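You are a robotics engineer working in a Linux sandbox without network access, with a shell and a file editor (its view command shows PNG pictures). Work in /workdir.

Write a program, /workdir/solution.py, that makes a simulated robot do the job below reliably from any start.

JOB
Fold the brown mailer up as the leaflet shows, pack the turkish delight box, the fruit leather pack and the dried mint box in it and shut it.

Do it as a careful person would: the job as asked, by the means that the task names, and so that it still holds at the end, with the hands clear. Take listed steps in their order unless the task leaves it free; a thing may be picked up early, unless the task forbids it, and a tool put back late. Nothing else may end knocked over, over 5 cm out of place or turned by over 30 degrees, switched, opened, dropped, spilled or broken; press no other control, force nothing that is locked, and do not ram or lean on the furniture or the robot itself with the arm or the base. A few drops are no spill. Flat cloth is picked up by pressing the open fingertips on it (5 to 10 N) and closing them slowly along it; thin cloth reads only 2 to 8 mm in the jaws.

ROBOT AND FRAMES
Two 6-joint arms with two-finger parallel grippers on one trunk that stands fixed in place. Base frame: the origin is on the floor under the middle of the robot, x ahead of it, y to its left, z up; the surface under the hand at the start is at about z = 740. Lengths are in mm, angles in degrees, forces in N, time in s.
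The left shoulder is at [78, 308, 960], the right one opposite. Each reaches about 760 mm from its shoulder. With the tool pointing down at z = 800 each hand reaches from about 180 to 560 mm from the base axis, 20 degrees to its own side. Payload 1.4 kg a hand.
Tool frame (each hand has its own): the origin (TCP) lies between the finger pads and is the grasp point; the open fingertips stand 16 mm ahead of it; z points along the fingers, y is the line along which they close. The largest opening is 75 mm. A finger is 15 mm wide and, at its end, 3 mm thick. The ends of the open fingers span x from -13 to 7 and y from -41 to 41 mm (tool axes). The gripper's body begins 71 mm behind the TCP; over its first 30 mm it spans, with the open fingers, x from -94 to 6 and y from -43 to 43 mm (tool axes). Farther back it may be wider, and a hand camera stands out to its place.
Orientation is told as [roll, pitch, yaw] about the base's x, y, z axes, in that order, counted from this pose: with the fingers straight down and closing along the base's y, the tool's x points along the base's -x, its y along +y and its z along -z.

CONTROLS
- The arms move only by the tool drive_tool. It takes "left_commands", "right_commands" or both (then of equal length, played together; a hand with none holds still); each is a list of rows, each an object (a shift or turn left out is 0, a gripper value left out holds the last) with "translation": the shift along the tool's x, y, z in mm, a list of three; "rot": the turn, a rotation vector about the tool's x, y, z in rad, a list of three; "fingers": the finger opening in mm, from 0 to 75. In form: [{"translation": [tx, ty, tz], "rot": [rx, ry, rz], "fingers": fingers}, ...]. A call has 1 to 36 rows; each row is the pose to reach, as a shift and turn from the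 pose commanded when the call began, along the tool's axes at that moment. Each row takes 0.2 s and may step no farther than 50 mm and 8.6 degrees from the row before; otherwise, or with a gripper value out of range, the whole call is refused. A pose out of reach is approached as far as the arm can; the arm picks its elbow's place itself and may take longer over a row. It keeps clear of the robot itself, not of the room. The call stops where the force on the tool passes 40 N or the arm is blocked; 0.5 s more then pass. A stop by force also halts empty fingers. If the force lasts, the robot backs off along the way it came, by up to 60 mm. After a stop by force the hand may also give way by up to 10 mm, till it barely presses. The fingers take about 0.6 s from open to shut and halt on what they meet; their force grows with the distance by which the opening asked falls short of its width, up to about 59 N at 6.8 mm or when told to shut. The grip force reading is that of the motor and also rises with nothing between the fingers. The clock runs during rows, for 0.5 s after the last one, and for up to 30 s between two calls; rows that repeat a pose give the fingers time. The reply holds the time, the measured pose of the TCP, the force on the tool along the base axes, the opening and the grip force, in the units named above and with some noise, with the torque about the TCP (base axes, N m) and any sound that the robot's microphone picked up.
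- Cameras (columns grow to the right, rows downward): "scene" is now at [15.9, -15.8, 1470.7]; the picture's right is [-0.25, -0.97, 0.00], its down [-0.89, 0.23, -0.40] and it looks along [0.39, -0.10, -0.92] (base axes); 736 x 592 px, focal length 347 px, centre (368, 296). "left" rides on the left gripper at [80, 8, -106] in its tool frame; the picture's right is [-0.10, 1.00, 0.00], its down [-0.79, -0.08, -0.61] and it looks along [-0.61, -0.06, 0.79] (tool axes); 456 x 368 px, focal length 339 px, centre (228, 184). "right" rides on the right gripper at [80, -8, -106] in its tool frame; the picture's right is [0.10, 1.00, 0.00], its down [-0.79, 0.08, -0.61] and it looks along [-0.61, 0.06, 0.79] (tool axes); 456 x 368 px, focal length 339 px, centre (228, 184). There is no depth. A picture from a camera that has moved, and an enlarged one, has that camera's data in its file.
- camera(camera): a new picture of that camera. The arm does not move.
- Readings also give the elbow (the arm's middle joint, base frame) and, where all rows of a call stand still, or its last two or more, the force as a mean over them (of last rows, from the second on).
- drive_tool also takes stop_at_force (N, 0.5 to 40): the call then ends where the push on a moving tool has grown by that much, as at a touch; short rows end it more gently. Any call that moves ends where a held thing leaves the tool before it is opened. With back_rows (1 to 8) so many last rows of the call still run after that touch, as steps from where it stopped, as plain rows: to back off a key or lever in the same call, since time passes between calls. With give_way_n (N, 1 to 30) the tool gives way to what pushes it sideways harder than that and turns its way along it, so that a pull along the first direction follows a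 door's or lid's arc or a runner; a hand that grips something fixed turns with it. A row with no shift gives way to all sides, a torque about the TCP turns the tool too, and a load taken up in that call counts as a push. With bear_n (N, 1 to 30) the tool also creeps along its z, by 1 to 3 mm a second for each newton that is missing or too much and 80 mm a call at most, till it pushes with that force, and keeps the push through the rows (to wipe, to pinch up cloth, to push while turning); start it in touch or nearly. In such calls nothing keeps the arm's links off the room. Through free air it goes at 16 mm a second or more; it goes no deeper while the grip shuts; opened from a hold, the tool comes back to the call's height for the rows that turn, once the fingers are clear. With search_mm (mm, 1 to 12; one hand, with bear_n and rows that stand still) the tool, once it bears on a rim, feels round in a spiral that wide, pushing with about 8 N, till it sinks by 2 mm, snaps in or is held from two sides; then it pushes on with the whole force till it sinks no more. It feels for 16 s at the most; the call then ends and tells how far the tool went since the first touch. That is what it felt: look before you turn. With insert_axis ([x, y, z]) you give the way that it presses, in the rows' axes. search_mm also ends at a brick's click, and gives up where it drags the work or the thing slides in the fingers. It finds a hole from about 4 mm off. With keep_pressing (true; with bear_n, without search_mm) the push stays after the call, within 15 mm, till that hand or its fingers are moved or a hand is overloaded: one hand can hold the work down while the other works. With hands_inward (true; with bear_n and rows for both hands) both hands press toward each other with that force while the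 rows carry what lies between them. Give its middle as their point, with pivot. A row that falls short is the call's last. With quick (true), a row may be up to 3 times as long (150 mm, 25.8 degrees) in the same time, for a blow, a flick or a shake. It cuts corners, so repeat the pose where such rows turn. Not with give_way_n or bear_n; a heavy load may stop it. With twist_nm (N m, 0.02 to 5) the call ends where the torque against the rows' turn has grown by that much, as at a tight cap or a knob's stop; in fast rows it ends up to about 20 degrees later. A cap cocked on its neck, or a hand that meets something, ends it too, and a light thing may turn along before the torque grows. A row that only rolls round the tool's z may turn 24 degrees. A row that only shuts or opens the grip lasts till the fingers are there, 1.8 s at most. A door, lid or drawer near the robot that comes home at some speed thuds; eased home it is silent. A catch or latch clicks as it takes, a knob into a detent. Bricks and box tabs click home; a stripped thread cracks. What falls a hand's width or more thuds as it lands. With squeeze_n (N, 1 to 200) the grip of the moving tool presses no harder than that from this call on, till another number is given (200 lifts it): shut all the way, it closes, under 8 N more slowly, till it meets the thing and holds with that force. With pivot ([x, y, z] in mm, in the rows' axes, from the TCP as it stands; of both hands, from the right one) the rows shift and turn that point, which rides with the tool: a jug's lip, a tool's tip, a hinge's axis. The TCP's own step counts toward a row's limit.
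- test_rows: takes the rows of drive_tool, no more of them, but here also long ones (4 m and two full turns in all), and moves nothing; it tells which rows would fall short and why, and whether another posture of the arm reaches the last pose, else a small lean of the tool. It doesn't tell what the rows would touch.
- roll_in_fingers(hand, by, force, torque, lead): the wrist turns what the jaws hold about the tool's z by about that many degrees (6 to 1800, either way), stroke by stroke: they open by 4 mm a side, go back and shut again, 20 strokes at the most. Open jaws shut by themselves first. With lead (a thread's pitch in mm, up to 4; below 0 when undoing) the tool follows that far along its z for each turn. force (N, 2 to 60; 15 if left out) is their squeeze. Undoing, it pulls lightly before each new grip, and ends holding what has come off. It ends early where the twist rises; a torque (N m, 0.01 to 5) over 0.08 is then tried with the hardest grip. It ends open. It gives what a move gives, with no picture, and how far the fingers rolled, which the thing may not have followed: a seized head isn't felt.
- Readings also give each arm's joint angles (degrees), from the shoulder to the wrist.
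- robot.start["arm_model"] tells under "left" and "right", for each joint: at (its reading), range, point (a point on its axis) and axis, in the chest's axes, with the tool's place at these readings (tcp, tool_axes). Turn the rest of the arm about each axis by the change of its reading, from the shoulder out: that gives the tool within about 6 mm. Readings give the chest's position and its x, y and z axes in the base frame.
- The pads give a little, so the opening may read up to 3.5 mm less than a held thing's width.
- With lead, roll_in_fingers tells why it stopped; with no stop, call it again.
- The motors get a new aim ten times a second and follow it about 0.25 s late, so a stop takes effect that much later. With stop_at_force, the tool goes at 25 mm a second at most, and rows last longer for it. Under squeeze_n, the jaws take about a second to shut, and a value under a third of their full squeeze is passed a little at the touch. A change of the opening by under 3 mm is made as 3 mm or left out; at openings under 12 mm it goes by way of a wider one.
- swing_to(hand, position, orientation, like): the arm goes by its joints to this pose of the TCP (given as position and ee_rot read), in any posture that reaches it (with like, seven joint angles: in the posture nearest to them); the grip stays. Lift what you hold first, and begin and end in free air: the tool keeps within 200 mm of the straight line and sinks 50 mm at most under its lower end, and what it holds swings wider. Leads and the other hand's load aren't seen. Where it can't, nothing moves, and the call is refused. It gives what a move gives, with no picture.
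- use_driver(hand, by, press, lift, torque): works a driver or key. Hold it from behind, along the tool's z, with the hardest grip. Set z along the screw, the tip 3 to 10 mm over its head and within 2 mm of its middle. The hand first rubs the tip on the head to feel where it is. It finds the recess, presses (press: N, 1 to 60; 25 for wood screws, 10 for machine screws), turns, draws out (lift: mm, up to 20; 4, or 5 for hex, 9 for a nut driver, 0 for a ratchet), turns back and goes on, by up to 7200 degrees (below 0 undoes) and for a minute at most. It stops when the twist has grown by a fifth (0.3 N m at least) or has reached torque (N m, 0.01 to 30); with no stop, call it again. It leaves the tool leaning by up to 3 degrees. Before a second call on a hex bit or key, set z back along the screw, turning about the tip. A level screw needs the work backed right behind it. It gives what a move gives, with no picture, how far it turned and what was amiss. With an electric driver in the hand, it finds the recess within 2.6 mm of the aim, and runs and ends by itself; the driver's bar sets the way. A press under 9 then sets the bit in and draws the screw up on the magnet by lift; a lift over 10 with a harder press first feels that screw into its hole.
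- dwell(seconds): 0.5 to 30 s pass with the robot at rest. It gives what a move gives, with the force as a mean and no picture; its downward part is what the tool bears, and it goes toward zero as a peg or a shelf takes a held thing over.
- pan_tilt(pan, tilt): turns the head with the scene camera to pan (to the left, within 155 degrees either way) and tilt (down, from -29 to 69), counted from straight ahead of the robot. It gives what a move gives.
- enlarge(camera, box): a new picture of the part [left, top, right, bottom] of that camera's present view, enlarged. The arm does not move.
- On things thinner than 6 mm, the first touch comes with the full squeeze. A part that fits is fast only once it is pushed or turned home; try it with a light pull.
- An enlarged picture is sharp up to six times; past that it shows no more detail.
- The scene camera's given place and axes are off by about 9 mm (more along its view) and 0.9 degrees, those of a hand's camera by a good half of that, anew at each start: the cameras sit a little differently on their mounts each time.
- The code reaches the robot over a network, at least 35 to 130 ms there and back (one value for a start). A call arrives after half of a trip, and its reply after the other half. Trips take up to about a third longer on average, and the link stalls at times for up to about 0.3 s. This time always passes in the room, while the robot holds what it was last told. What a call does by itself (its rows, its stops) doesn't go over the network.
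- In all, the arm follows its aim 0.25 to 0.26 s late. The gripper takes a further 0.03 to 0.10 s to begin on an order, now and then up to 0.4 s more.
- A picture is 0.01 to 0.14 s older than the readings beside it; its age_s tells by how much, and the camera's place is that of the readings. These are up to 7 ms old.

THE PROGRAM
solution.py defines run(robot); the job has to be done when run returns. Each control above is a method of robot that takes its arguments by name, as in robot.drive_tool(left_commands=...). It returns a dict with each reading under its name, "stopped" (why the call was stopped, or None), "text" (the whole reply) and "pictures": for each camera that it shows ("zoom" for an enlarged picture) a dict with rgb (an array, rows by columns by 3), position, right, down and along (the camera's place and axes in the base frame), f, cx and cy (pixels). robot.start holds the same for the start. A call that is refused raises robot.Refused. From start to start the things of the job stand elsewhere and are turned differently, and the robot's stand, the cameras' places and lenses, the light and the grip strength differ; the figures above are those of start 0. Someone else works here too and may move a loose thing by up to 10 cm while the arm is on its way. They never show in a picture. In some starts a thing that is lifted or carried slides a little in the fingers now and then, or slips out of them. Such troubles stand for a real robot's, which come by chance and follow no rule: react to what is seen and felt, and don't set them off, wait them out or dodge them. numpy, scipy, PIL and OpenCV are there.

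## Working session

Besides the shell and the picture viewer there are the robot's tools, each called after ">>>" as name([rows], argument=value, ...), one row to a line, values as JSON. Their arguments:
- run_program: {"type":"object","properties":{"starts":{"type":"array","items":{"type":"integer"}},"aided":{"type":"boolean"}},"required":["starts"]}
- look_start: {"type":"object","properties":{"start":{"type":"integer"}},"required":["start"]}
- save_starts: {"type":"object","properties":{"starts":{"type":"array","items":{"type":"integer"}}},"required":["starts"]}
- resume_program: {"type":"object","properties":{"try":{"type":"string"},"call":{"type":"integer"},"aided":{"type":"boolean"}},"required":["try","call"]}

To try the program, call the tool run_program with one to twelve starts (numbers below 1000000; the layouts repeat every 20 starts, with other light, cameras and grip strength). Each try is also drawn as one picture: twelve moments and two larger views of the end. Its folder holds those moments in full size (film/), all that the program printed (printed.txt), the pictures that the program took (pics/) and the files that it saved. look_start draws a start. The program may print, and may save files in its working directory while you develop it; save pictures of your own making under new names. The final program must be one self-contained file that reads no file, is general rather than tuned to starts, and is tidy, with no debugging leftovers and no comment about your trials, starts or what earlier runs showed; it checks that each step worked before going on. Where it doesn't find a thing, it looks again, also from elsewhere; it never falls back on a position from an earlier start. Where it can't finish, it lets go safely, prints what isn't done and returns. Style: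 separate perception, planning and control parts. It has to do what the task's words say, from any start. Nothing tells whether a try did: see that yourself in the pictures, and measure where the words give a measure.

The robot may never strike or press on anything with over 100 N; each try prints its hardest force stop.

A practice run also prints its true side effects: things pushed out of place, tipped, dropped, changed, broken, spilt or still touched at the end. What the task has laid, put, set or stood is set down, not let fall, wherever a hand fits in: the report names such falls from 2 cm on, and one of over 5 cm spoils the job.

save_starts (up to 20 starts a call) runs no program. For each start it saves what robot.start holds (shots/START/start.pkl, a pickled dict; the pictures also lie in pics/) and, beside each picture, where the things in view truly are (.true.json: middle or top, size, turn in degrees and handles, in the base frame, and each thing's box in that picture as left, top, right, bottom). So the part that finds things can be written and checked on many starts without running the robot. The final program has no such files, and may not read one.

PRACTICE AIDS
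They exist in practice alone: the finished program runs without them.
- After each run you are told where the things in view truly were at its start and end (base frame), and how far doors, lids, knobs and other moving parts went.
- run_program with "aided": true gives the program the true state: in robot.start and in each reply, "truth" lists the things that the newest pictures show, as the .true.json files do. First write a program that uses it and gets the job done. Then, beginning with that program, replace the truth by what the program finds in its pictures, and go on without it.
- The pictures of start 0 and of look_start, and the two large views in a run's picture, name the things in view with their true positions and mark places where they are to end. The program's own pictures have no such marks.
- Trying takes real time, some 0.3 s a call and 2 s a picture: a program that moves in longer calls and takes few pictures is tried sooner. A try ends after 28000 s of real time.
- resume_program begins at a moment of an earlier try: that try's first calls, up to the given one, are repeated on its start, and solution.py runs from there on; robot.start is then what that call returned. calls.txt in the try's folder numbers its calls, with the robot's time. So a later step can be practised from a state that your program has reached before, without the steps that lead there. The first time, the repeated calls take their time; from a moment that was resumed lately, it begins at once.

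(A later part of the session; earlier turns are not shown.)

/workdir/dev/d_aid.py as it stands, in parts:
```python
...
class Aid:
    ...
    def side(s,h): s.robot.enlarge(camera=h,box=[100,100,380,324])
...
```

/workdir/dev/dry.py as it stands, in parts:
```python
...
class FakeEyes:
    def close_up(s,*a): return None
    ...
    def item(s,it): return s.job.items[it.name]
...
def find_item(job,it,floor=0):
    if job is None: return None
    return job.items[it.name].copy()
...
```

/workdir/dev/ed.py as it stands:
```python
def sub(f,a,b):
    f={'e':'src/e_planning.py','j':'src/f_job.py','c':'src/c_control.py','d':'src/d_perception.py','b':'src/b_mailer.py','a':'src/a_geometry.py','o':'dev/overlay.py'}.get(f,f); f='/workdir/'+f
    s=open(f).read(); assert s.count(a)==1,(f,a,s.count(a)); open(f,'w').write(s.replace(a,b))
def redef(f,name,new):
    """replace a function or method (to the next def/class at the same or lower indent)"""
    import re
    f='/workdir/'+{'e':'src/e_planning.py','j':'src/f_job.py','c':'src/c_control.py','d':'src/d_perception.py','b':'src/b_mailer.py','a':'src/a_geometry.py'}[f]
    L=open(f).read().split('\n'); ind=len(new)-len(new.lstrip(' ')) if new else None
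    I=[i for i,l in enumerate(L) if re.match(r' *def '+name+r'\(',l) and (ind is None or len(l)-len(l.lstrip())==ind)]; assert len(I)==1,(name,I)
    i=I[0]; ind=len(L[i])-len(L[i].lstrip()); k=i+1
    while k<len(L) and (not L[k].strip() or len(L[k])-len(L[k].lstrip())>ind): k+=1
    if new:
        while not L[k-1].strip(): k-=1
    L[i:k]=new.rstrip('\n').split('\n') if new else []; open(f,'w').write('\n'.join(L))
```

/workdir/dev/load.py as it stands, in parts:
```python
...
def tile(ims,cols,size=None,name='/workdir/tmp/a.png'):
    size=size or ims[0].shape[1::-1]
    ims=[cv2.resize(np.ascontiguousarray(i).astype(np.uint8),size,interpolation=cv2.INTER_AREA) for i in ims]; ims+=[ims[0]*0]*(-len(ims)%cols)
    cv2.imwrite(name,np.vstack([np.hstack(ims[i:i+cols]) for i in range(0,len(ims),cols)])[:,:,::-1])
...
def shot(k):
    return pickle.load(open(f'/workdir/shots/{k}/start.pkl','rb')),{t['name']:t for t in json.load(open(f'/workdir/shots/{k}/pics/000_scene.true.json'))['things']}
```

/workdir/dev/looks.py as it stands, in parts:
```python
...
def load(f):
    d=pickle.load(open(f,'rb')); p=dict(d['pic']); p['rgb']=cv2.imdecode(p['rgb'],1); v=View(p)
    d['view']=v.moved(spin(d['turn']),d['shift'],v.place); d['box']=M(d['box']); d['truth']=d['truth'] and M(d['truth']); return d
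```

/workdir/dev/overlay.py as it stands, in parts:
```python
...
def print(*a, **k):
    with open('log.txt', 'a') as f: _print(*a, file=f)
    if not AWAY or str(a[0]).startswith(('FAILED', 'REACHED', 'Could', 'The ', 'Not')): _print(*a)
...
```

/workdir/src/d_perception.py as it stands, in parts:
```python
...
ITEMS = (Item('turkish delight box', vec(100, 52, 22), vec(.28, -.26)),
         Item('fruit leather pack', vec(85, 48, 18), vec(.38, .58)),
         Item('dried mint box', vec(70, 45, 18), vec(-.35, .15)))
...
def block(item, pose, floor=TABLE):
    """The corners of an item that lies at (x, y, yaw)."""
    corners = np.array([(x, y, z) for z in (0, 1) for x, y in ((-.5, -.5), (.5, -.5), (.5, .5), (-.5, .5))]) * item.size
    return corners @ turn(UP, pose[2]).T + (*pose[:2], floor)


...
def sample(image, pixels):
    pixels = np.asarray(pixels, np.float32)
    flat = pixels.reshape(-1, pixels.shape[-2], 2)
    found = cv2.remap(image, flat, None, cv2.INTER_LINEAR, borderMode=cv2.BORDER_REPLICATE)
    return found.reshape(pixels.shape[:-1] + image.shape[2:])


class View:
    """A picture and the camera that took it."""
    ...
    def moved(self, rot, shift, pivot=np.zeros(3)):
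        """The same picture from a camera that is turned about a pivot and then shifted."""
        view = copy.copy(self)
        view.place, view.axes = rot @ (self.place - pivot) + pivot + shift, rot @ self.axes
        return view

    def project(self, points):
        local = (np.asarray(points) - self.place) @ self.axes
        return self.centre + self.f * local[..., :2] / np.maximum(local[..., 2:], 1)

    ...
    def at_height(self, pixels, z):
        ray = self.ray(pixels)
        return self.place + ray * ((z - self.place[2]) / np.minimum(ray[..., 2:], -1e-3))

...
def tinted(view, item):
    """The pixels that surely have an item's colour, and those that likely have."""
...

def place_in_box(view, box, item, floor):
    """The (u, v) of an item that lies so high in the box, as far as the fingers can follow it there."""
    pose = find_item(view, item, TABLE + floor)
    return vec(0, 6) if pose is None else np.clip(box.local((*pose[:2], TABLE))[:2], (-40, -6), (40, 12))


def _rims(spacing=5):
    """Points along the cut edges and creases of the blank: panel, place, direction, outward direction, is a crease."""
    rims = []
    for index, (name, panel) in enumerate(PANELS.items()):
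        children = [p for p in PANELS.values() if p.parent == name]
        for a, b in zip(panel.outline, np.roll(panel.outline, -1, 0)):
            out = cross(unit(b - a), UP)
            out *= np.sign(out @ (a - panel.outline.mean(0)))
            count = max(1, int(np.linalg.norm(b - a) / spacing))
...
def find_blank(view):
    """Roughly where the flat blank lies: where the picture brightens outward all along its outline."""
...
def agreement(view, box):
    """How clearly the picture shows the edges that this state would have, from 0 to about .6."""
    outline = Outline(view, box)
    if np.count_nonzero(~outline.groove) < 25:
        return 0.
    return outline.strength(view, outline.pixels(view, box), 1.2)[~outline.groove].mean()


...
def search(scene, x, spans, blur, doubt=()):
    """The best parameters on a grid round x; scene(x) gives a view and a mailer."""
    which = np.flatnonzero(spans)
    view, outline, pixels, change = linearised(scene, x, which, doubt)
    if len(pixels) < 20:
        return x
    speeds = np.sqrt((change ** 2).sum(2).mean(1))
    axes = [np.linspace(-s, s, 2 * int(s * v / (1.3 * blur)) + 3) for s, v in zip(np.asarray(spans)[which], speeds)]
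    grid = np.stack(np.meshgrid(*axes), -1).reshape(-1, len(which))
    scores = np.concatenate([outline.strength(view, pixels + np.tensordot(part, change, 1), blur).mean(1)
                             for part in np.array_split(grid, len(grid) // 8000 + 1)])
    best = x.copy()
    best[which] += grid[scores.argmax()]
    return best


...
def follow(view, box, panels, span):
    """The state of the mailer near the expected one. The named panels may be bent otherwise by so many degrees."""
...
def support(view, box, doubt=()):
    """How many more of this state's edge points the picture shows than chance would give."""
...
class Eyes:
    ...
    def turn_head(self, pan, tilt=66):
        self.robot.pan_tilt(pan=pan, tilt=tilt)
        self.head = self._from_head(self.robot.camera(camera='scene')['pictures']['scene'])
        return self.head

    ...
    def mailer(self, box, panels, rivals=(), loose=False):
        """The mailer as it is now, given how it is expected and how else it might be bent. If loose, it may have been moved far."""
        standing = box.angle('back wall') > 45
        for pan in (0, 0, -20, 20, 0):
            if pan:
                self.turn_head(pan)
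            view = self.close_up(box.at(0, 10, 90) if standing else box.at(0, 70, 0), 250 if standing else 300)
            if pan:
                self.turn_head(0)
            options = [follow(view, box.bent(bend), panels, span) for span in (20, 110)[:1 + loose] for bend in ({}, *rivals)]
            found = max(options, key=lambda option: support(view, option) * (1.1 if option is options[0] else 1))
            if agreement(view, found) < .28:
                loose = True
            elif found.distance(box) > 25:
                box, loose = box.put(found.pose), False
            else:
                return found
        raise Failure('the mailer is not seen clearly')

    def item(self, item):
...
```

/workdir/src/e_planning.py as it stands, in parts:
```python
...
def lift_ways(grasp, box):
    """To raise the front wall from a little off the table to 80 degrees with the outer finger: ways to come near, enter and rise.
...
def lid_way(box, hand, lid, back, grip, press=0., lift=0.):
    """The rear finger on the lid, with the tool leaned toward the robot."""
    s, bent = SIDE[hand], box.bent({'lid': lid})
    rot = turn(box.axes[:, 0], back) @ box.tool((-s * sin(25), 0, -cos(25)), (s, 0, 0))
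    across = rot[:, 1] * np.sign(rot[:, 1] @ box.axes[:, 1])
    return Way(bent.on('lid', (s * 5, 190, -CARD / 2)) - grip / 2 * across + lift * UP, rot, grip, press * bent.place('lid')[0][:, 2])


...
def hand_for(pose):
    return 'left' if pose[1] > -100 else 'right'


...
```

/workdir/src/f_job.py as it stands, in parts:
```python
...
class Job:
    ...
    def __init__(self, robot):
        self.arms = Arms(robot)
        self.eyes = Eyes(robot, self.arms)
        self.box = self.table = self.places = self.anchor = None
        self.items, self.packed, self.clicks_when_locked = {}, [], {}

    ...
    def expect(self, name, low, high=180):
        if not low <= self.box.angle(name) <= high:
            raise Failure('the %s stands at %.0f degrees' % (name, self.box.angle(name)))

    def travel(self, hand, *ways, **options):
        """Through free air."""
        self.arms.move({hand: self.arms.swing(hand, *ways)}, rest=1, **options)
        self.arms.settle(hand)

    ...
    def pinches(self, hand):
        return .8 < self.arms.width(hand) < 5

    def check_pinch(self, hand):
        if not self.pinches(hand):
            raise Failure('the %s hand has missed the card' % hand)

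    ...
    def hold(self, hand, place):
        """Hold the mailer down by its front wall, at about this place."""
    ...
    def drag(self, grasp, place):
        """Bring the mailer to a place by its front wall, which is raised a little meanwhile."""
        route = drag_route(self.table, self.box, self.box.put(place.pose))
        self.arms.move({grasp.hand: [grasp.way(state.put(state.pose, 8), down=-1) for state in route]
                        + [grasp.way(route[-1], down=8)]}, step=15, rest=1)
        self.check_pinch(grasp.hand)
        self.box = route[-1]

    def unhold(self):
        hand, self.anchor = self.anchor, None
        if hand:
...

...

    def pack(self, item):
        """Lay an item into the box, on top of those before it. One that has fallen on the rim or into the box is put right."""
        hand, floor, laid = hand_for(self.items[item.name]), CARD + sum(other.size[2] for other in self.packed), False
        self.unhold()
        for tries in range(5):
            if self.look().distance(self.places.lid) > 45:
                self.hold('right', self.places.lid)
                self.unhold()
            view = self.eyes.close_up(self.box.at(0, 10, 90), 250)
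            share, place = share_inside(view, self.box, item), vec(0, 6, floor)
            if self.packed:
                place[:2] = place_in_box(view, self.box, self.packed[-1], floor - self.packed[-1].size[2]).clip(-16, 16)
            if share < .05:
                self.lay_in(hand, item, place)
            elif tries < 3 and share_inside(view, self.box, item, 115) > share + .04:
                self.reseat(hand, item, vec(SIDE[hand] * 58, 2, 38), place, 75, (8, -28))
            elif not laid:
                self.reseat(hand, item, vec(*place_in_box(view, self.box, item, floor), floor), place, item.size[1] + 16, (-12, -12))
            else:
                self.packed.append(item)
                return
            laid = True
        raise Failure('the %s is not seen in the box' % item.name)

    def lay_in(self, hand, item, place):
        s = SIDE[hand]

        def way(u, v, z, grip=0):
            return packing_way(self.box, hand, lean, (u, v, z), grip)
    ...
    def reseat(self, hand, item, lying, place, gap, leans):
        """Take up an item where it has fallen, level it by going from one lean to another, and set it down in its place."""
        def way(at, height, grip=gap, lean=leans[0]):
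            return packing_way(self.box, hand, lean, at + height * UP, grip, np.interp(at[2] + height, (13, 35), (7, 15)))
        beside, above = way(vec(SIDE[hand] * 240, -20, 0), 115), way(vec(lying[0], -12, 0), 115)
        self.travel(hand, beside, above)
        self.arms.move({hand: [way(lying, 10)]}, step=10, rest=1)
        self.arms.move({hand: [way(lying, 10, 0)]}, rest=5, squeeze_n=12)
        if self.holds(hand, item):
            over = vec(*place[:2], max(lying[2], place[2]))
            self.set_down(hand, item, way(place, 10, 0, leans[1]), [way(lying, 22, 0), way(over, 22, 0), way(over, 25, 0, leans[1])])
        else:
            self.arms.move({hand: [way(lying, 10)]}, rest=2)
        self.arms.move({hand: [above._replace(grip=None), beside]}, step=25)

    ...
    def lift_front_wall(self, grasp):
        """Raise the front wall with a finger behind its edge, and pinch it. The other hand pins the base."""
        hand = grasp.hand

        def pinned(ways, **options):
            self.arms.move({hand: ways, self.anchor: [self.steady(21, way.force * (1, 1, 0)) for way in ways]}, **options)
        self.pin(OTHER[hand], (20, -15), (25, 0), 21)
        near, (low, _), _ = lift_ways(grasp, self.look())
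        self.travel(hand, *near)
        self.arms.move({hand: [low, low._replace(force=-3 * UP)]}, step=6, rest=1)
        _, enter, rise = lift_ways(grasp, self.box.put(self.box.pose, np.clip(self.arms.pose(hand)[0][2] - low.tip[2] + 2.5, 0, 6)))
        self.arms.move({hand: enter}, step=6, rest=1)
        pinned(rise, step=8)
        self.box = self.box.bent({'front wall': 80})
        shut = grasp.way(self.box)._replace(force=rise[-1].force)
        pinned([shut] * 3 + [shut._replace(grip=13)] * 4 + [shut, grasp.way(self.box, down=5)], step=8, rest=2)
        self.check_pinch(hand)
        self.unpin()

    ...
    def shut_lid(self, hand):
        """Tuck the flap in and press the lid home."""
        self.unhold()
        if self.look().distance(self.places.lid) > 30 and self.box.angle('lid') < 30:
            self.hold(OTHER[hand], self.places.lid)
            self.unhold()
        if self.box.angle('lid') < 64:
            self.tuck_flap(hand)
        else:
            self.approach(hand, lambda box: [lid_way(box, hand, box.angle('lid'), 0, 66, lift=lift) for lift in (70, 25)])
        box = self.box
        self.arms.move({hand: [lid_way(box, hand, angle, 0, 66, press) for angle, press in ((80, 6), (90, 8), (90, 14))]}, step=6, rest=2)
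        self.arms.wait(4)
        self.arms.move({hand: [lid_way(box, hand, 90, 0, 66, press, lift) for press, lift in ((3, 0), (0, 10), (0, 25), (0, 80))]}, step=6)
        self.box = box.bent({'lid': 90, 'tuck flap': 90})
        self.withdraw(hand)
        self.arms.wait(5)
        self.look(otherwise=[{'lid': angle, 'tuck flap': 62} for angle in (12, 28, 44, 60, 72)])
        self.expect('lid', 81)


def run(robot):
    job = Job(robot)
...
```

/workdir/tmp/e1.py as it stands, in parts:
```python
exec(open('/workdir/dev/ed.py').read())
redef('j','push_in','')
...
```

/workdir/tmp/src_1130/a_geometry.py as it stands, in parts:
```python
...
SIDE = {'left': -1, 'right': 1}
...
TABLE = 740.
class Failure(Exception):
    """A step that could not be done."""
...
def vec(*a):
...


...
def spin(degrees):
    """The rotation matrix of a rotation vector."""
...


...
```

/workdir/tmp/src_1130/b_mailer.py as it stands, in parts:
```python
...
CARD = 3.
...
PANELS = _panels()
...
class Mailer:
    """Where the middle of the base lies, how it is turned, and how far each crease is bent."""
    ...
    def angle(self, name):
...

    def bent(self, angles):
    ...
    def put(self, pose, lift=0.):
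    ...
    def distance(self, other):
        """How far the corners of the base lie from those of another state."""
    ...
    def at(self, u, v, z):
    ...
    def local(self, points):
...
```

```bash
cd /workdir && for d in runs/133_*; do echo "$d: $(grep -h 'lever [TF]' $d/log.txt | sed 's/ *lever //' | tr '\n' ';')  $(sed -n '/^4 fold/,/^5 fold/p' $d/log.txt | grep -c STOP)"; done; for d in runs/129_*; do echo "$d: $(sed -n '/^4 fold/,/^5 fold/p' $d/log.txt | grep 'lever_front' | awk '{print $1,$3,$4,$5,$6,$7,$8,$9}' | sed 's/err.*//' | tr '\n' ';')  $(sed -n '/^4 fold/,/^5 fold/p' $d/log.txt | grep -c STOP)"; done; for d in runs/129_*; do grep "truly\|Could" $d/printed.txt | head -3; done; grep -n "def lever_way" -A14 src/e_planning.py
```

```text
runs/133_start141: False 4.0;True 11.0;  0
runs/133_start144: False 6.4;True 13.7;  0
runs/133_start145: False 3.2;False 3.9;False 3.4;False 4.1;False 5.0;False 6.3;True 11.9;  0
runs/133_start146: False 0.1;True 8.4;  0
runs/133_start148: True 8.6;True 13.6;  0
runs/133_start149: False 4.3;True 9.8;  0
runs/133_start152: False 3.7;False 8.0;True 13.4;  0
runs/133_start153: False 6.5;True 14.1;  0
runs/133_start154: False 1.1;False 1.9;  0
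runs/133_start155: False 3.8;False 3.8;False 8.3;True 13.5;  0
runs/133_start158: False 5.1;True 10.0;  0
runs/133_start163: False 7.7;True 12.6;  0
runs/129_start120: [150] [363. 60. -89.2] t0 ;[158] [373. 60.2 -89.2] t0 ;[161] [373. 60.2 -89.2] t0 ;  0
runs/129_start121: [181] [ 391.8 -105.9 -92.4] t0 ;[189] [ 396.8 -106. -92.4] t0 ;  0
runs/129_start122: [145] [363.2 -89.6 -95.5] t0 ;[153] [378.2 -90.7 -95.5] t0 ;[156] [378.2 -90.7 -95.5] t0 ;[164] [382.2 -90.8 -95.5] t0 ;  0
runs/129_start125: [122] [ 399.4 -116.7 -87.1] t0 ;[130] [ 402.4 -115.8 -87.1] t0 ;STOP lever_front_wall:1717<fold_front_wall:1765 stopped in row 2 (right hand):;[161] [ 397.4 -103.7 -89.1] t0 F=8 ;STOP lever_front_wall:1717<fold_front_wall:1764 stopped in row 2 (right hand):;  2
runs/129_start126: [170] [ 398.4 -104.3 -92.3] t0 ;STOP lever_front_wall:1717<fold_front_wall:1764 stopped in row 2 (right hand):;[188] [ 408.4 -104.4 -92.3] t0 F=7 ;[196] [ 425.4 -104.4 -92.3] t0 ;[199] [ 425.4 -104.4 -92.3] t0 ;  1
runs/129_start127: [123] [362.1 -76.6 -87.2] t0 ;[131] [370.1 -73.7 -87.2] t0 ;[134] [370.1 -73.7 -87.2] t0 ;  0
runs/129_start130: [177] [ 430.2 -117.1 -94.6] t0 ;[185] [ 430.2 -116.1 -94.6] t0 ;[193] [ 444.2 -116. -94.6] t0 ;[196] [ 444.2 -116. -94.6] t0 ;  0
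runs/129_start131: [156] [ 399.7 -109.6 -88.4] t0 ;[164] [ 399.7 -109.6 -88.4] t0 ;  0
runs/129_start134: [194] [373.7 141. -94.1] t0 ;[202] [380.7 139. -94.1] t0 ;[205] [380.7 139. -94.1] t0 ;  0
runs/129_start137: [155] [371.8 -86.4 -90.2] t0 ;[163] [381.8 -84.4 -91.2] t0 ;[166] [381.8 -84.4 -91.2] t0 ;  0
runs/129_start138: [158] [365.7 61.2 -89.3] t0 ;[166] [369.7 61.2 -89.3] t0 ;[174] [377.7 59.2 -89.3] t0 F=6 ;[177] [377.7 59.2 -89.3] t0 F=6 ;  0
runs/129_start143: [158] [352.3 140.1 -83.6] t0 ;[166] [352.3 139.1 -83.6] t0 ;[174] [360.3 139. -83.6] t0 ;[177] [360.3 139. -83.6] t0 ;  0
Could not put the things aside: the turkish delight box has slipped out of the fingers.
Could not pack the dried mint box: the dried mint box has slipped out of the fingers.
Could not pack the dried mint box: the dried mint box has slipped out of the fingers.
Could not crease the left side: stopped in row 3 (right hand): the force on the tool passed its limit at 40 N (the readings are from after the stop); the commanded pose is now the measured one.
Could not fold the front wall: stopped in row 2 (right hand): the force on the tool passed its limit at 40 N (the readings are from after the stop); the commanded pose is now the measured one.
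Could not fold the front wall: stopped in row 2 (right hand): the force on the tool passed its limit at 40 N (the readings are from after the stop); the commanded pose is now the measured one.
Could not fold the front wall: stopped in row 2 (right hand): the force on the tool passed its limit at 40 N (the readings are from after the stop); the commanded pose is now the measured one.
Could not pack the turkish delight box: the turkish delight box has slipped out of the fingers.
Could not pack the dried mint box: the dried mint box has slipped out of the fingers.
Could not pack the dried mint box: stopped in row 7 (left hand): the force on the tool passed its limit at 40 N (the readings are from after the stop); the commanded pose is now the measured one.
Could not pack the dried mint box: the dried mint box is not seen in the box.
Could not crease the left side: stopped in row 3 (right hand): the force on the tool passed its limit at 40 N (the readings are from after the stop); the commanded pose is now the measured one.
Could not fold the right wing: [421. -49. 862.] is out of reach of the right hand.
Could not fold the right wing: [422. -49. 863.] is out of reach of the right hand.
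Could not lock the right side: right hand out of reach, approached as far as the arm can: row 1 (row 1: the arm would meet the other arm; short by 24.0 mm and 2.0 degrees).
Could not lock the right side: the mailer is not seen clearly.
Could not lock the right side: the mailer is not seen clearly.
61:def lever_way(box, hand, place, finger, rock, grip, force=(0, 0, 0), both=False):
62-    """The open hand astride the front wall, rocked toward the lid, with its outer (1) or inner (-1) finger at a place."""
63-    rot = box.axes @ turn((-1, 0, 0), rock) @ tool_axes(-UP, (SIDE[hand], 0, 0))
64-    point = vec(0, 37 * finger * np.sign(-rot[:, 1] @ box.axes[:, 1]), 0)
65-    return Way(box.at(*place) - rot @ point, rot, grip, box.axes @ vec(*force), point * (not both))
66-
67-
68-def pin_way(box, hand, place, lean, height=0., down=0.):
69-    """The shut fingers on the base."""
70-    rot = upright(box, hand, *lean)
71-    return Way(box.at(SIDE[hand] * place[0], place[1], CARD) - height * rot[:, 2], rot, 0, -down * UP)
72-
73-
74-def lift_ways(grasp, box):
75-    """To raise the front wall from a little off the table to 80 degrees with the outer finger: ways to come near, enter and rise.
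```

```bash
cd /workdir && cat dev/load.py; cat > tmp/m.py <<'E'
exec(open('/workdir/dev/load.py').read())
import resource,time
def rss(): return resource.getrusage(resource.RUSAGE_SELF).ru_maxrss/1024
print(rss())
d=pickle.load(open('runs/133_start154/look0188.pkl','rb')); p=d['pic']; p['rgb']=cv2.imdecode(p['rgb'],1)
v=View(p); v=v.moved(spin(d['turn']),d['shift'],v.place); b=Mailer(*d['box'][1]); print(rss(), v.rgb.shape)
t=time.process_time(); print(follow(v,b,{},20).pose, rss(), time.process_time()-t)
t=time.process_time(); print(follow(v,b,{},110).pose, rss(), time.process_time()-t)
st=shot(14)[0]; find_blank(View(st['pictures']['scene'])); print(rss())
E
python3 tmp/m.py
```

```text
import glob,pickle,json,sys,time
for _f in sorted(glob.glob('/workdir/src/*.py')): exec(compile(open(_f).read(),_f,'exec'))
np.set_printoptions(precision=1, suppress=True, linewidth=200)
def tile(ims,cols,size=None,name='/workdir/tmp/a.png'):
    size=size or ims[0].shape[1::-1]
    ims=[cv2.resize(np.ascontiguousarray(i).astype(np.uint8),size,interpolation=cv2.INTER_AREA) for i in ims]; ims+=[ims[0]*0]*(-len(ims)%cols)
    cv2.imwrite(name,np.vstack([np.hstack(ims[i:i+cols]) for i in range(0,len(ims),cols)])[:,:,::-1])
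def draw(view,box):
    im=view.rgb.astype(np.uint8).copy(); im[view.clear==0]//=2; o=Outline(view,box)
    for p,t,g in zip(o.pixels(view,box),o.on_table,o.groove): cv2.circle(im,(int(p[0]*8),int(p[1]*8)),10,(0,0,255) if g else (255,0,0) if t else (0,255,0),-1,cv2.LINE_AA,3)
    return im
def shot(k):
    return pickle.load(open(f'/workdir/shots/{k}/start.pkl','rb')),{t['name']:t for t in json.load(open(f'/workdir/shots/{k}/pics/000_scene.true.json'))['things']}
96.88671875
138.96875 (592, 736, 3)
[381.7 139.3 -92.6] 252.0859375 1.4189831949999998
[381.7 139.4 -92.6] 521.21484375 12.237361667999998
521.21484375
```

```bash
cd /workdir && for s in 146 149 153; do echo "=== $s"; sed -n '/^13 /,/^16 /p' runs/133_start$s/log.txt | grep -v 'err \[' | sed 's/; the commanded pose.*//' | cut -c1-170; done; sed -n '/^19 /,$p' runs/133_start153/log.txt | cut -c1-220;  sed -n '/^19 /,$p' runs/133_start146/log.txt | cut -c1-220
```

```text
=== 146
13 pack the turkish delight box t=1293
   share 1.00 turkish delight box [-4.2  3.1 14. ] yaw 91.0 tilt 0
14 pack the fruit leather pack t=1376
   SLIP made at -71
Could not pack the fruit leather pack: the fruit leather pack has slipped out of the fingers.
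   share 0.75 fruit leather pack [-66.2   6.4  61. ] yaw -89.0 tilt 44
   STOP 552 set_down:1632<_set:2244 stopped in row 3 (left hand): the held thing left the tool
Could not pack the fruit leather pack: stopped in row 3 (left hand): the held thing left the tool
   STOP 555 let_go:1456<clear_hands:1467 stopped in row 2 (left hand): the held thing left the tool
   share 0.99 fruit leather pack [-42.2   5.3  34. ] yaw -89.0 tilt 0
   share 1.01 fruit leather pack [-1.3 -0.9 34. ] yaw -89.0 tilt 0
15 pack the dried mint box t=1521
   SLIP made at -79
Could not pack the dried mint box: the dried mint box has slipped out of the fingers.
   share 0.36 dried mint box [-58.2   3.4  37. ] yaw -89.0 tilt 123
   share 0.36 dried mint box [-57.3   2.4  37. ] yaw -90.0 tilt 125
16 fold the left wing t=1623
=== 149
13 pack the turkish delight box t=962
   SLIP made at -90
Could not pack the turkish delight box: the turkish delight box has slipped out of the fingers.
   share 1.00 turkish delight box [-14.3  -7.4  14. ] yaw 91.0 tilt 0
14 pack the fruit leather pack t=1169
   SLIP made at -32
Could not pack the fruit leather pack: the fruit leather pack has slipped out of the fingers.
   share 1.03 fruit leather pack [-43.3  -3.5  34. ] yaw 90.0 tilt 0
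   share 1.05 fruit leather pack [ -3.2 -14.4  34. ] yaw 90.0 tilt 0
15 pack the dried mint box t=1279
   share 1.01 dried mint box [-7.3 -7.4 52. ] yaw -91.0 tilt 0
16 fold the left wing t=1342
=== 153
13 pack the turkish delight box t=1026
   STOP 413 holding:1645<__enter__:141 stopped in row 3 (left hand): the held thing left the tool
Could not pack the turkish delight box: the turkish delight box has slipped out of the fingers.
   share 0.99 turkish delight box [-15.5  -0.2  14. ] yaw -85.0 tilt 0
14 pack the fruit leather pack t=1143
   SLIP made at -85
   share 1.02 fruit leather pack [-50.1   5.6  34. ] yaw 92.0 tilt 180
15 pack the dried mint box t=1215
   SLIP made at -84
Could not pack the dried mint box: the dried mint box has slipped out of the fingers.
   share 0.75 dried mint box [-81.    8.1  70. ] yaw 88.0 tilt 31
   share 1.04 dried mint box [-31.2  -8.   52. ] yaw 91.0 tilt 0
16 fold the left wing t=1318
19 shut the lid t=1531
  [596] unhold:1535<shut_lid:2070 [378.5  -2.5 -90.4] t0 F=91? lid=3? tuck=61? lwt=80 liw=100 err [ 0.2 -0.8  0. ] lid+0 tuck+0 F+0
  [599] shut_lid:2071 [378.5  -2.5 -90.4] t0 lid=3? tuck=61? lwt=80 liw=100 err [ 0.2 -0.8  0. ] lid+0 tuck+0
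  [601] tuck_flap:2056<shut_lid:2075 [378.5  -2.5 -90.4] t0 lid=0 tuck=64 lwt=80 liw=100 err [0.2 0.7 0. ] lid+2 tuck-3
  [618] shut_lid:2085 [387.5  -1.6 -90.4] t0 lid=100? tuck=90? lwt=79 liw=101 err [ 0.1  0.2 -0.4] lid+0 tuck+0
REACHED 19 t=1634
19 shut the lid t=1829
  [706] unhold:1535<shut_lid:2070 [379.9 -11.3 -89.7] t0 F=90? lid=3? tuck=61? lwt=79 liw=100 rwt=78 riw=101 err [ 1.2 -1.5 -0.1] lid+0 tuck+0 F+0
  [709] shut_lid:2071 [379.9 -11.3 -89.7] t0 lid=3? tuck=61? lwt=79 liw=100 rwt=78 riw=101 err [ 1.2 -1.5 -0.1] lid+0 tuck+0
  [711] tuck_flap:2056<shut_lid:2075 [379.9 -11.3 -89.7] t0 lid=-0 tuck=64 lwt=79 liw=100 rwt=78 err [ 1.3 -1.2 -0.2] lid+2 tuck-4
  [728] shut_lid:2085 [389.9 -10.4 -90.7] t0 lid=100? tuck=77? lwt=79 liw=101 rwt=78 riw=101 err [-0.   0.2 -0.2] lid+0 tuck+0
REACHED 19 t=1932
```

```bash
cd /workdir && for s in 145 155 141 158 152; do echo "=== $s"; sed -n '/^13 /,/^16 /p' runs/133_start$s/log.txt | grep -v 'err \[' | sed 's/; the commanded pose.*//' | cut -c1-170; done; cat tmp/t.py
```

```text
=== 145
13 pack the turkish delight box t=1347
   SLIP made at -92
Could not pack the turkish delight box: the turkish delight box has slipped out of the fingers.
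   share 0.99 turkish delight box [15.   4.9 14. ] yaw -92.0 tilt 180
   share 1.00 turkish delight box [ 0.1  0.4 14. ] yaw -91.0 tilt 180
14 pack the fruit leather pack t=1478
   SLIP made at -56
Could not pack the fruit leather pack: the fruit leather pack has slipped out of the fingers.
   share 0.87 fruit leather pack [-55.9   5.2  58. ] yaw 90.0 tilt 37
   share 1.03 fruit leather pack [-9.9  9.3 34. ] yaw 91.0 tilt 0
15 pack the dried mint box t=1584
   share 1.03 dried mint box [-10.9  11.3  52. ] yaw 91.0 tilt 0
16 fold the left wing t=1648
=== 155
13 pack the turkish delight box t=1250
   STOP 486 grip:1614<take:1606 stopped in row 8 (left hand): the force on the tool passed its limit at 40 N (the readings are from after the 
Could not pack the turkish delight box: stopped in row 8 (left hand): the force on the tool passed its limit at 40 N (the readings are from after the stop)
   SLIP made at -62
Could not pack the turkish delight box: the turkish delight box has slipped out of the fingers.
   share 0.74 turkish delight box [-67.1   5.6  49. ] yaw 89.0 tilt 52
   share 1.00 turkish delight box [-12.    3.8  14. ] yaw 83.0 tilt 0
14 pack the fruit leather pack t=1398
   share 1.05 fruit leather pack [-17.    6.8  34. ] yaw 90.0 tilt 0
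15 pack the dried mint box t=1463
   SLIP made at -101
Could not pack the dried mint box: the dried mint box has slipped out of the fingers.
   share 1.04 dried mint box [-23.9  14.8  52. ] yaw -90.0 tilt 180
16 fold the left wing t=1607
=== 141
13 pack the turkish delight box t=1001
   share 0.99 turkish delight box [-4.4  9.6 14. ] yaw 91.0 tilt 0
14 pack the fruit leather pack t=1101
   share 1.02 fruit leather pack [-8.3 15.6 34. ] yaw -90.0 tilt 0
15 pack the dried mint box t=1164
   share 1.00 dried mint box [-9.3 13.7 52. ] yaw -89.0 tilt 0
16 fold the left wing t=1230
=== 158
13 pack the turkish delight box t=991
   share 1.01 turkish delight box [-5.2  2.3 14. ] yaw -91.0 tilt 0
14 pack the fruit leather pack t=1071
   share 1.03 fruit leather pack [-8.3  7.3 34. ] yaw -90.0 tilt 0
15 pack the dried mint box t=1137
   share 1.01 dried mint box [-8.2  6.3 52. ] yaw 89.0 tilt 0
16 fold the left wing t=1203
=== 152
13 pack the turkish delight box t=1277
   share 1.00 turkish delight box [-3.3  4.3 14. ] yaw -92.0 tilt 0
14 pack the fruit leather pack t=1355
   share 1.06 fruit leather pack [-10.3   8.2  34. ] yaw -91.0 tilt 0
15 pack the dried mint box t=1410
   share 1.03 dried mint box [-22.3   7.9  52. ] yaw 89.0 tilt 0
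16 fold the left wing t=1464
import sys,cv2,numpy as np
d=sys.argv[1]; cols=int(sys.argv[2]); ims=[cv2.imread(f'/workdir/runs/{d}/pics/{int(n):03d}_zoom.png') for n in sys.argv[3:]]
w=1300//cols; ims=[cv2.resize(i,(w,int(w*i.shape[0]/i.shape[1])),interpolation=cv2.INTER_AREA) for i in ims]; ims=[cv2.resize(i,ims[0].shape[1::-1]) for i in ims]; ims+=[ims[0]*0]*(-len(ims)%cols)
cv2.imwrite('/workdir/tmp/a.png',np.vstack([np.hstack(ims[i:i+cols]) for i in range(0,len(ims),cols)]))
```

```bash
cd /workdir && cat > tmp/v.py <<'E'
exec(open('/workdir/dev/load.py').read())
def look(run,n):
    d=pickle.load(open(f'/workdir/runs/{run}/look{n:04d}.pkl','rb')); p=d['pic']; p['rgb']=cv2.imdecode(p['rgb'],1)
    v=View(p); v=v.moved(spin(d['turn']),d['shift'],v.place); return v,Mailer(*d['box'][1]),d
def looks(run): return sorted(int(f[-8:-4]) for f in glob.glob(f'/workdir/runs/{run}/look*.pkl'))
E
grep -n "\[" runs/133_start146/log.txt | sed -n '/pack:/p' | tail -8 | cut -c1-90; python3 - <<'E'
exec(open('/workdir/tmp/v.py').read())
ims=[]
L=looks('133_start146'); print(L[-24:])
for run,n in (('133_start153',618),('133_start146',728),('133_start158',looks('133_start158')[-1])):
    v,b,d=look(run,n); ims.append(v.rgb[100:500,130:630])
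for run,n in (('133_start146',[n for n in L if n>590][0]),('133_start146',[n for n in L if n>590][2]),('133_start153',596)):
    v,b,d=look(run,n); ims.append(v.rgb[100:500,130:630])
tile(ims,3)
E
```

```text
76:  [533] lay_in:1714<pack:1694 [377.9 -12.3 -89.7] t0 lid=0? tuck=2? lwt=79 liw=100 rwt=
79:  [547] pack:1686 [377.9 -12.3 -89.7] t0 lid=0? tuck=1 lwt=79 rwt=78 riw=101 err [ 1.8 
84:  [565] pack:1686 [377.9 -12.3 -89.7] t0 lid=0? tuck=1 lwt=79 rwt=78 riw=101 err [ 1.6 
86:  [575] pack:1686 [377.9 -12.3 -89.7] t0 lid=-0 tuck=1 lwt=79 liw=100 rwt=78 err [ 1.8 
89:  [578] pack:1686 [377.9 -12.3 -89.7] t0 lid=-0 tuck=1 lwt=79 liw=100 rwt=78 err [ 1.8 
90:  [586] lay_in:1714<pack:1694 [377.9 -12.3 -89.7] t0 lid=-0 tuck=1 lwt=79 liw=100 rwt=7
93:  [598] pack:1686 [377.9 -12.3 -89.7] t0 lid=0? tuck=1 lwt=79 rwt=78 riw=101 err [ 1.8 
95:  [605] pack:1686 [378.9 -12.3 -89.7] t0 lid=-0 tuck=1 lwt=79 liw=100 rwt=78 err [ 1.2 
[547, 565, 575, 578, 586, 598, 605, 611, 615, 619, 629, 641, 647, 651, 655, 659, 669, 681, 686, 700, 706, 709, 711, 728]
```

View /workdir/tmp/a.png

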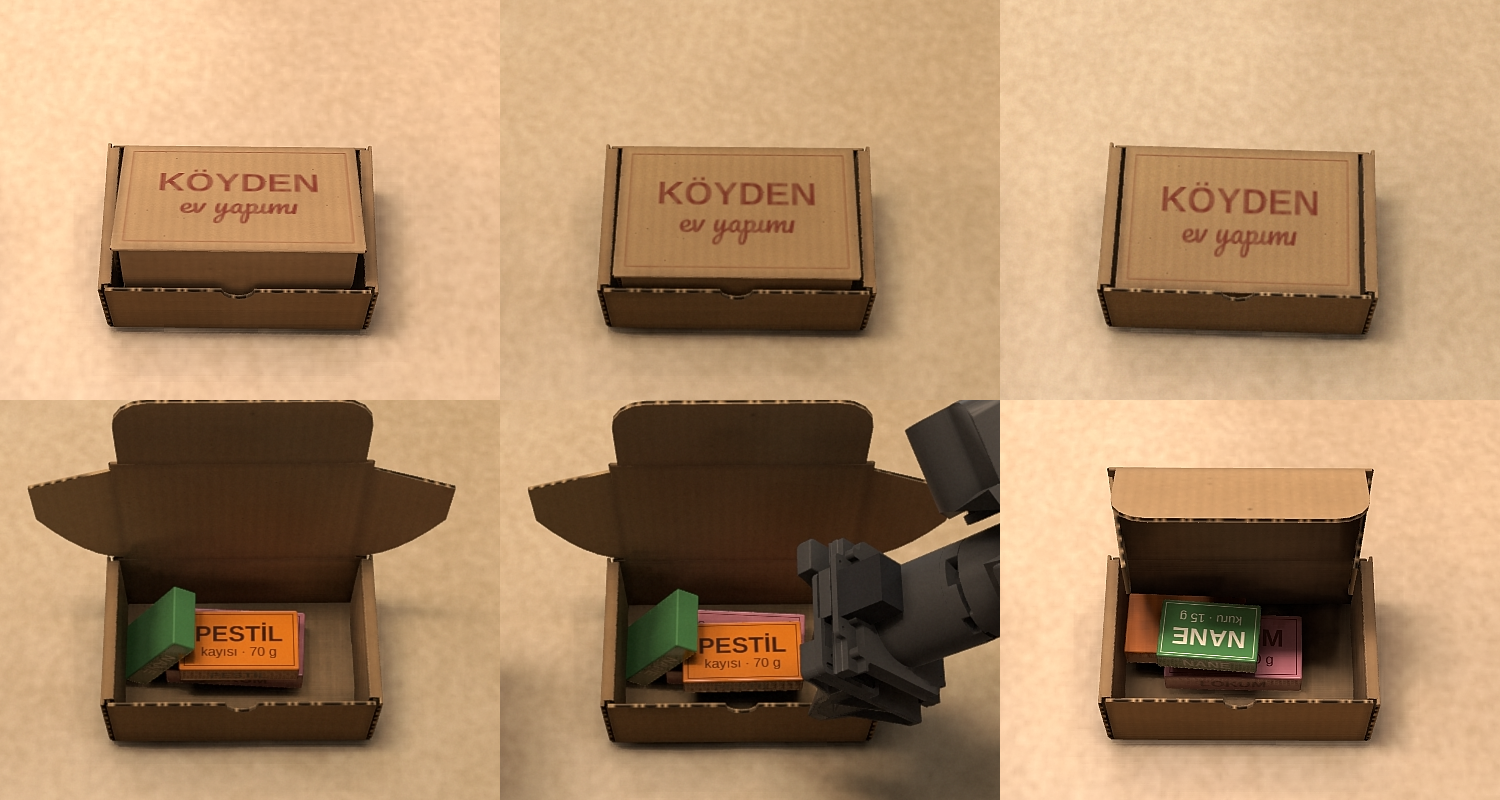

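```bash
cd /workdir && python3 - <<'E'
exec(open('/workdir/tmp/v.py').read())
runs=sorted(r[5:] for r in glob.glob('runs/133_*')+glob.glob('runs/129_*')+glob.glob('runs/13[0-2]_*'))
A=list(range(92,55,-4))+[44,28,12]
print(' '*24,A)
for run in runs:
    L=looks(run)
    for n in L[-8:]:
        v,b,d=look(run,n)
        if not re.match(r'shut_lid:\d+$',d['tag']) or b.angle('lid')<85: continue
        t=Mailer(*d['truth'][1]); b=follow(v,b,{},20) ; b0=b
        S=[support(v,b.bent({'lid':a,'tuck flap':62 if a<58 else 90+(90-a)*.65})) for a in A]
        print(run,n,'%3.0f'%t.angle('lid'),'lid' in d['fresh'],np.round(S).astype(int), A[int(np.argmax(S))])
E
python3 - <<'E'
exec(open('/workdir/dev/load.py').read())
for n in ('lid','left lid wing','tuck flap','left inner wall'): print(n,PANELS[n].outline[:,:2].tolist())
E
```

```text
                         [92, 88, 84, 80, 76, 72, 68, 64, 60, 56, 44, 28, 12]
129_start120 587   0 False [116 107 102  98  91  91  91  88  95  64  73  78  92] 92
129_start122 602  -0 False [ 97 100  96  83  78  79  81  83  83  66  78  55  74] 88
129_start125 581  -0 False [106 102 109  96  90  90  94  94  94  67  90  67  85] 84
129_start126 610   0 False [106  99 103  95  87  87  91  91  91  65  86  62  80] 92
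129_start127 544  -0 False [110 109 103  91  85  89  90  95  92  75  85  62  84] 92
129_start130 619   1 False [96 95 98 81 78 81 84 84 87 64 77 55 68] 84
129_start131 614  -1 False [94 99 97 93 82 82 87 87 93 68 84 65 86] 88
129_start137 585  -0 False [108 111 105  90  85  88  89  92  92  69  84  60  80] 88
133_start141 584   0 False [108 103 109  96  90  91  96  96  97  70  91  66  89] 84
133_start144 653  -2 False [124 119 125 110 107 106 110 108 110  83 105  79 102] 84
133_start145 711  -2 False [102 101  96  88  81  83  83  87  85  68  74  57  75] 92
133_start146 728  -0 False [91 88 98 98 77 78 78 80 91 73 90 52 71] 80
133_start148 649   2 False [106  99 111  96  90  91  95  95  96  68  92  69  87] 84
133_start149 653   0 False [112 108 103  94  88  91  92  92  97  70  83  75  94] 92
133_start152 685  91 True [103 100  99  88  87  92  95  95 105  74  89  81  96] 60
133_start153 618   0 False [102 100 109 104  96 111 123 109 106  76  95  71  95] 68
133_start155 718  -1 False [101 100 106  90  87  87  95  90  90  63  85  61  80] 84
133_start158 599   0 False [100 102 102  88  84  85  89  91  92  70  86  61  71] 88
lid [[81.7, 121.5], [81.7, 231.8], [-81.7, 231.8], [-81.7, 121.5]]
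left lid wing [[-81.7, 124.4], [-90.0, 125.6], [-99.6, 129.7], [-110.0, 136.8], [-118.7, 145.6], [-127.5, 156.8], [-137.0, 170.3], [-137.0, 205.0], [-81.7, 224.4]]
tuck flap [[77.2, 231.8], [77.2, 271.0], [71.5, 285.0], [57.0, 291.0], [-57.0, 291.0], [-71.5, 285.0], [-77.2, 271.0], [-77.2, 231.8]]
left inner wall [[-165.2, -54.0], [-227.5, -50.7], [-227.5, 50.7], [-165.2, 54.0]]
```

```bash
cd /workdir && python3 - <<'E'
exec(open('/workdir/tmp/v.py').read())
runs=sorted(r[5:] for r in glob.glob('runs/133_*')+glob.glob('runs/129_*'))
V=np.arange(-60,-15,2)
print(' '*17,' '.join('%3d'%x for x in V))
for run in runs:
    L=looks(run)
    for n in L[-3:]:
        v,b,d=look(run,n)
        if not re.match(r'shut_lid:\d+$',d['tag']) or b.angle('lid')<85: continue
        b=follow(v,b,{},20)
        P=np.array([[b.at(u,x,66) for u in np.r_[-70:-20:2,20:70:2]] for x in V]); p=np.median(sample(v.light,v.project(P)),1)
        ref=np.median(sample(v.light,v.project(np.array([[b.at(u,x,66) for u in np.r_[-70:70:4]] for x in range(0,50,4)]))))
        print(run,n,' '.join('%3d'%x for x in 100*(p-ref)))
E
```

```text
                  -60 -58 -56 -54 -52 -50 -48 -46 -44 -42 -40 -38 -36 -34 -32 -30 -28 -26 -24 -22 -20 -18 -16
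129_start120 587 -77 -111 -12 -14  -7  -8  -1   0   0   0   0   0  -1  -1  -1  -1  -1  -1  -1  -1  -3  -2  -2
129_start122 602 -78 -74 -79 -18 -16  -9 -10  -2   0  -1  -1   0   0   0  -1  -1  -1   0   0  -1  -1  -2  -1
129_start125 581 -84 -75 -60 -20 -14  -7 -15  -1   0  -1  -1   0   0  -1  -1  -1  -1  -1  -1  -1  -1  -2  -2
129_start126 610 -90 -85 -64 -21 -15  -8 -15  -2  -1  -1  -1  -1  -1  -1  -2  -1  -2  -1  -1  -1  -2  -2  -3
129_start127 544 -77 -74 -38 -18 -12  -5 -12   0   0  -1  -1  -1  -1  -1  -1  -1  -1  -1  -1  -1  -1  -2  -2
129_start130 619 -84 -82 -105 -17 -16 -10 -14  -5  -4  -4  -4  -3  -4  -4  -4  -3  -4  -3  -3  -3  -4  -4  -6
129_start131 614 -88 -86 -87 -26 -17 -12  -8  -6  -1  -1  -1   0   0  -1  -1  -1  -1  -1  -1   0  -1  -1  -2
129_start137 585 -108 -100 -49 -21 -14  -7 -14  -2  -1  -1  -1  -1  -1  -1  -2  -2  -1  -1  -2  -2  -1  -3  -3
133_start141 584 -86 -81 -57 -21 -15  -8 -14  -1  -1  -1  -1  -1  -1  -1  -2  -1  -2  -1  -2  -2  -2  -3  -3
133_start144 653 -73 -71 -60 -18 -10  -2 -14   1   0   0   0   0   0   0   0  -1  -1   0   0  -1   0  -2  -2
133_start145 711 -81 -76 -53 -22 -14  -6 -14  -1  -1  -1   0  -1  -1  -1  -1  -1  -1  -1  -1  -1   0  -2  -3
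133_start146 728 -89 -99 -33 -163 -127 -104 -103 -19  -7  -4  -1  -5   0   0   0   0   0   0  -1   0  -1   0   0
133_start148 649 -88 -82 -72 -21 -15  -8 -14  -3  -2  -2  -2  -2  -2  -2  -2  -2  -2  -2  -2  -1  -2  -3  -3
133_start149 653 -74 -72 -18 -14  -6  -5  -4   0   0   0   0   0   0   0   0   0   0   0  -1   0   0  -1  -1
133_start152 685 -70 -65 -18 -12  -5 -14   0   0   0   0   0  -1  -1  -1  -1  -1  -1  -1   0  -1  -2  -3  -2
133_start153 618 -84 -105 -37 -148 -121 -97 -83 -76 -73 -73 -73 -72 -70 -70 -68 -69 -79 -11  -4   0 -12   1   0
133_start155 718 -80 -77 -89 -19 -16  -9 -13  -3  -1  -2  -1  -2  -1  -2  -2  -2  -2  -2  -2  -1  -2  -3  -3
133_start158 599 -79 -73 -55 -20 -15  -8 -15  -2  -2  -1  -1  -1  -2  -2  -2  -2  -2  -2  -2  -2  -2  -3  -3
```

```bash
cd /workdir && python3 - <<'E'
exec(open('dev/ed.py').read())
sub('j',"""        near, (low, _), _ = lift_ways(grasp, self.look())
        self.travel(hand, *near)""","""        near, (low, _), _ = lift_ways(grasp, self.look())
        self.travel(hand, *near, squeeze_n=200)""")
sub('d',"len(grid) // 8000 + 1","len(grid) // 200 + 1")
sub('d',"""        for pan in (0, 0, -20, 20, 0):
            if pan:
                self.turn_head(pan)
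            view = self.close_up(box.at(0, 10, 90) if standing else box.at(0, 70, 0), 250 if standing else 300)
            if pan:
                self.turn_head(0)
            options = [follow(view, box.bent(bend), panels, span) for span in (20, 110)[:1 + loose] for bend in ({}, *rivals)]
            found = max(options, key=lambda option: support(view, option) * (1.1 if option is options[0] else 1))
            if agreement(view, found) < .28:
                loose = True
            elif found.distance(box) > 25:
                box, loose = box.put(found.pose), False
            else:
                return found
        raise Failure('the mailer is not seen clearly')
""","""        guesses = [(0, 0), (0, 0), (-20, 0), (20, 0), (0, -150), (0, 150)]
        while guesses:
            pan, aside = guesses.pop(0)
            guess = box.put(box.pose + (0, aside, 0)) if aside else box
            if pan:
                self.turn_head(pan)
            view = self.close_up(guess.at(0, 10, 90) if standing else guess.at(0, 70, 0), 250 if standing else 300)
            if pan:
                self.turn_head(0)
            options = [follow(view, guess.bent(bend), panels, span) for span in (20, 110)[:1 + loose] for bend in ({}, *rivals)]
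            found = max(options, key=lambda option: support(view, option) * (1.1 if option is options[0] else 1))
            if agreement(view, found) < .28:
                loose = True
            elif found.distance(guess) > 25 or aside:
                box, loose, guesses = box.put(found.pose), False, [(0, 0)] * bool(aside) + guesses
            else:
                return found
        raise Failure('the mailer is not seen clearly')
""")
redef('d','share_inside','''def seen_inside(view, box, item, side=86):
    """The pixels of an item's colour in the opening of the box, taken to reach so far to either side."""
    opening = view.project([box.at(u, v, 66) for u, v in ((-side, -53), (side, -53), (side, 53), (-side, 53))])
    return np.argwhere(cv2.fillConvexPoly(np.zeros(view.light.shape, np.uint8), np.round(opening).astype(np.int32), 1) & tinted(view, item)[0])[:, ::-1]


def share_inside(view, box, item, side=86):
    """How much of an item is seen there: about 1 if it lies flat on top."""
    return len(seen_inside(view, box, item, side)) / cv2.contourArea(view.project(block(item, box.pose)[4:]).astype(np.float32))
''')
redef('d','place_in_box','''def place_in_box(view, box, item, floor):
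    """The (u, v) of an item that is seen in the box and lies about so high."""
    pose = find_item(view, item, TABLE + floor) if share_inside(view, box, item) > .75 else None
    if pose is None:
        pose = view.at_height(seen_inside(view, box, item).mean(0), TABLE + floor + item.size[2] / 2)
    return box.local((*pose[:2], TABLE))[:2]


def lid_ajar(view, box):
    """Whether the shaded tuck flap shows where the front of a shut lid would be."""
    def light(rows):
        return np.median(sample(view.light, view.project([box.at(u, v, 66) for u in range(-68, 70, 4) for v in rows])))
    return light((-52, -51, -50)) < light(range(0, 50, 5)) - .45
''')
redef('j','pack','''    def pack(self, item):
        """Lay an item into the box, on top of those before it. One that has fallen, or lies where a wing has to go, is put right."""
        hand, floor, laid = hand_for(self.items[item.name]), CARD + sum(other.size[2] for other in self.packed), False
        s = SIDE[hand]
        place = vec(*np.clip((self.stack_top + (-8 * s, 6)) / 2, (-12, -4), 12), floor)
        self.unhold()
        for tries_left in range(5, -1, -1):
            if self.look().distance(self.places.lid) > 45:
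                self.hold('right', self.places.lid)
                self.unhold()
            view = self.eyes.close_up(self.box.at(0, 10, 90), 250)
            share = share_inside(view, self.box, item)
            u, v = place_in_box(view, self.box, item, floor) if share > .05 else place[:2]
            if share <= .05:
                self.lay_in(hand, item, place)
            elif tries_left > 1 and share_inside(view, self.box, item, 115) > share + .04:
                self.reseat(hand, item, vec(s * 58, 2, 38), place, 75, (8, -28))
            elif tries_left > 1 and share < .75 and abs(u) > 42:
                self.reseat(hand, item, vec(np.clip(u, -58, 58), v, 32), place, 68, (-28, 8) if s * u > 0 else (8, -28))
            elif not laid or tries_left > 1 and abs(u) + item.size[0] / 2 > 67:
                self.reseat(hand, item, vec(np.clip(u, -40, 40), v, floor), place, item.size[1] + 16, (-12, -12))
            else:
                self.packed.append(item)
                self.stack_top = vec(u, v)
                return
            laid = True
        raise Failure('the %s is not seen in the box' % item.name)
''')
sub('j',"self.items, self.packed, self.clicks_when_locked = {}, [], {}","self.items, self.packed, self.stack_top, self.clicks_when_locked = {}, [], vec(0, 6), {}")
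sub('j',"""        beside, above = way(vec(SIDE[hand] * 240""","""        lying = vec(lying[0], np.clip(lying[1], -8, 14), lying[2])
        beside, above = way(vec(SIDE[hand] * 240""")
sub('j',"[way(lying, 22, 0), way(over, 22, 0), way(over, 25, 0, leans[1])]","[way(lying, 34, 0), way(over, 34, 0), way(over, 34, 0, leans[1])]")
sub('j',"lid_way(box, hand, box.angle('lid'), 0, 66, lift=lift)","lid_way(box, hand, min(box.angle('lid'), 76), 0, 66, lift=lift)")
sub('j',"""        self.expect('lid', 81)
""","""        self.expect('lid', 81)
        if lid_ajar(self.eyes.close_up(self.box.at(0, 10, 90), 250), self.box):
            raise Failure('the lid stands ajar')
""")
sub('j',"""        self.check_pinch(grasp.hand)
        self.box = route[-1]
""","""        self.box = route[-1 if self.pinches(grasp.hand) else len(route) // 2]
        self.check_pinch(grasp.hand)
""")
E
grep -n "def vec" -A3 src/a_geometry.py; python3 tmp/m.py; python3 - <<'E'
exec(open('/workdir/tmp/v.py').read())
for run in sorted(r[5:] for r in glob.glob('runs/133_*')+glob.glob('runs/129_*')):
    for n in looks(run)[-3:]:
        v,b,d=look(run,n)
        if re.match(r'shut_lid:\d+$',d['tag']) and b.angle('lid')>85: print(run[-3:],lid_ajar(v,follow(v,b,{'lid':9,'tuck flap':12},20)),end='; ')
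v,b,d=look('133_start146',598); print(place_in_box(v,follow(v,b,{},20),ITEMS[2],43))
E
```

```text
31:def vec(*a):
32-    return np.array(a, float)
33-
34-
97.19921875
139.2890625 (592, 736, 3)
[381.7 139.3 -92.6] 153.95703125 1.073859975
[381.7 139.4 -92.6] 162.05078125 9.401646109
172.4921875
120 False; 122 False; 125 False; 126 False; 127 False; 130 False; 131 False; 137 False; 141 False; 144 False; 145 False; 146 True; 148 False; 149 False; 152 False; 153 True; 155 False; 158 False; [-43.9  13.3]
```

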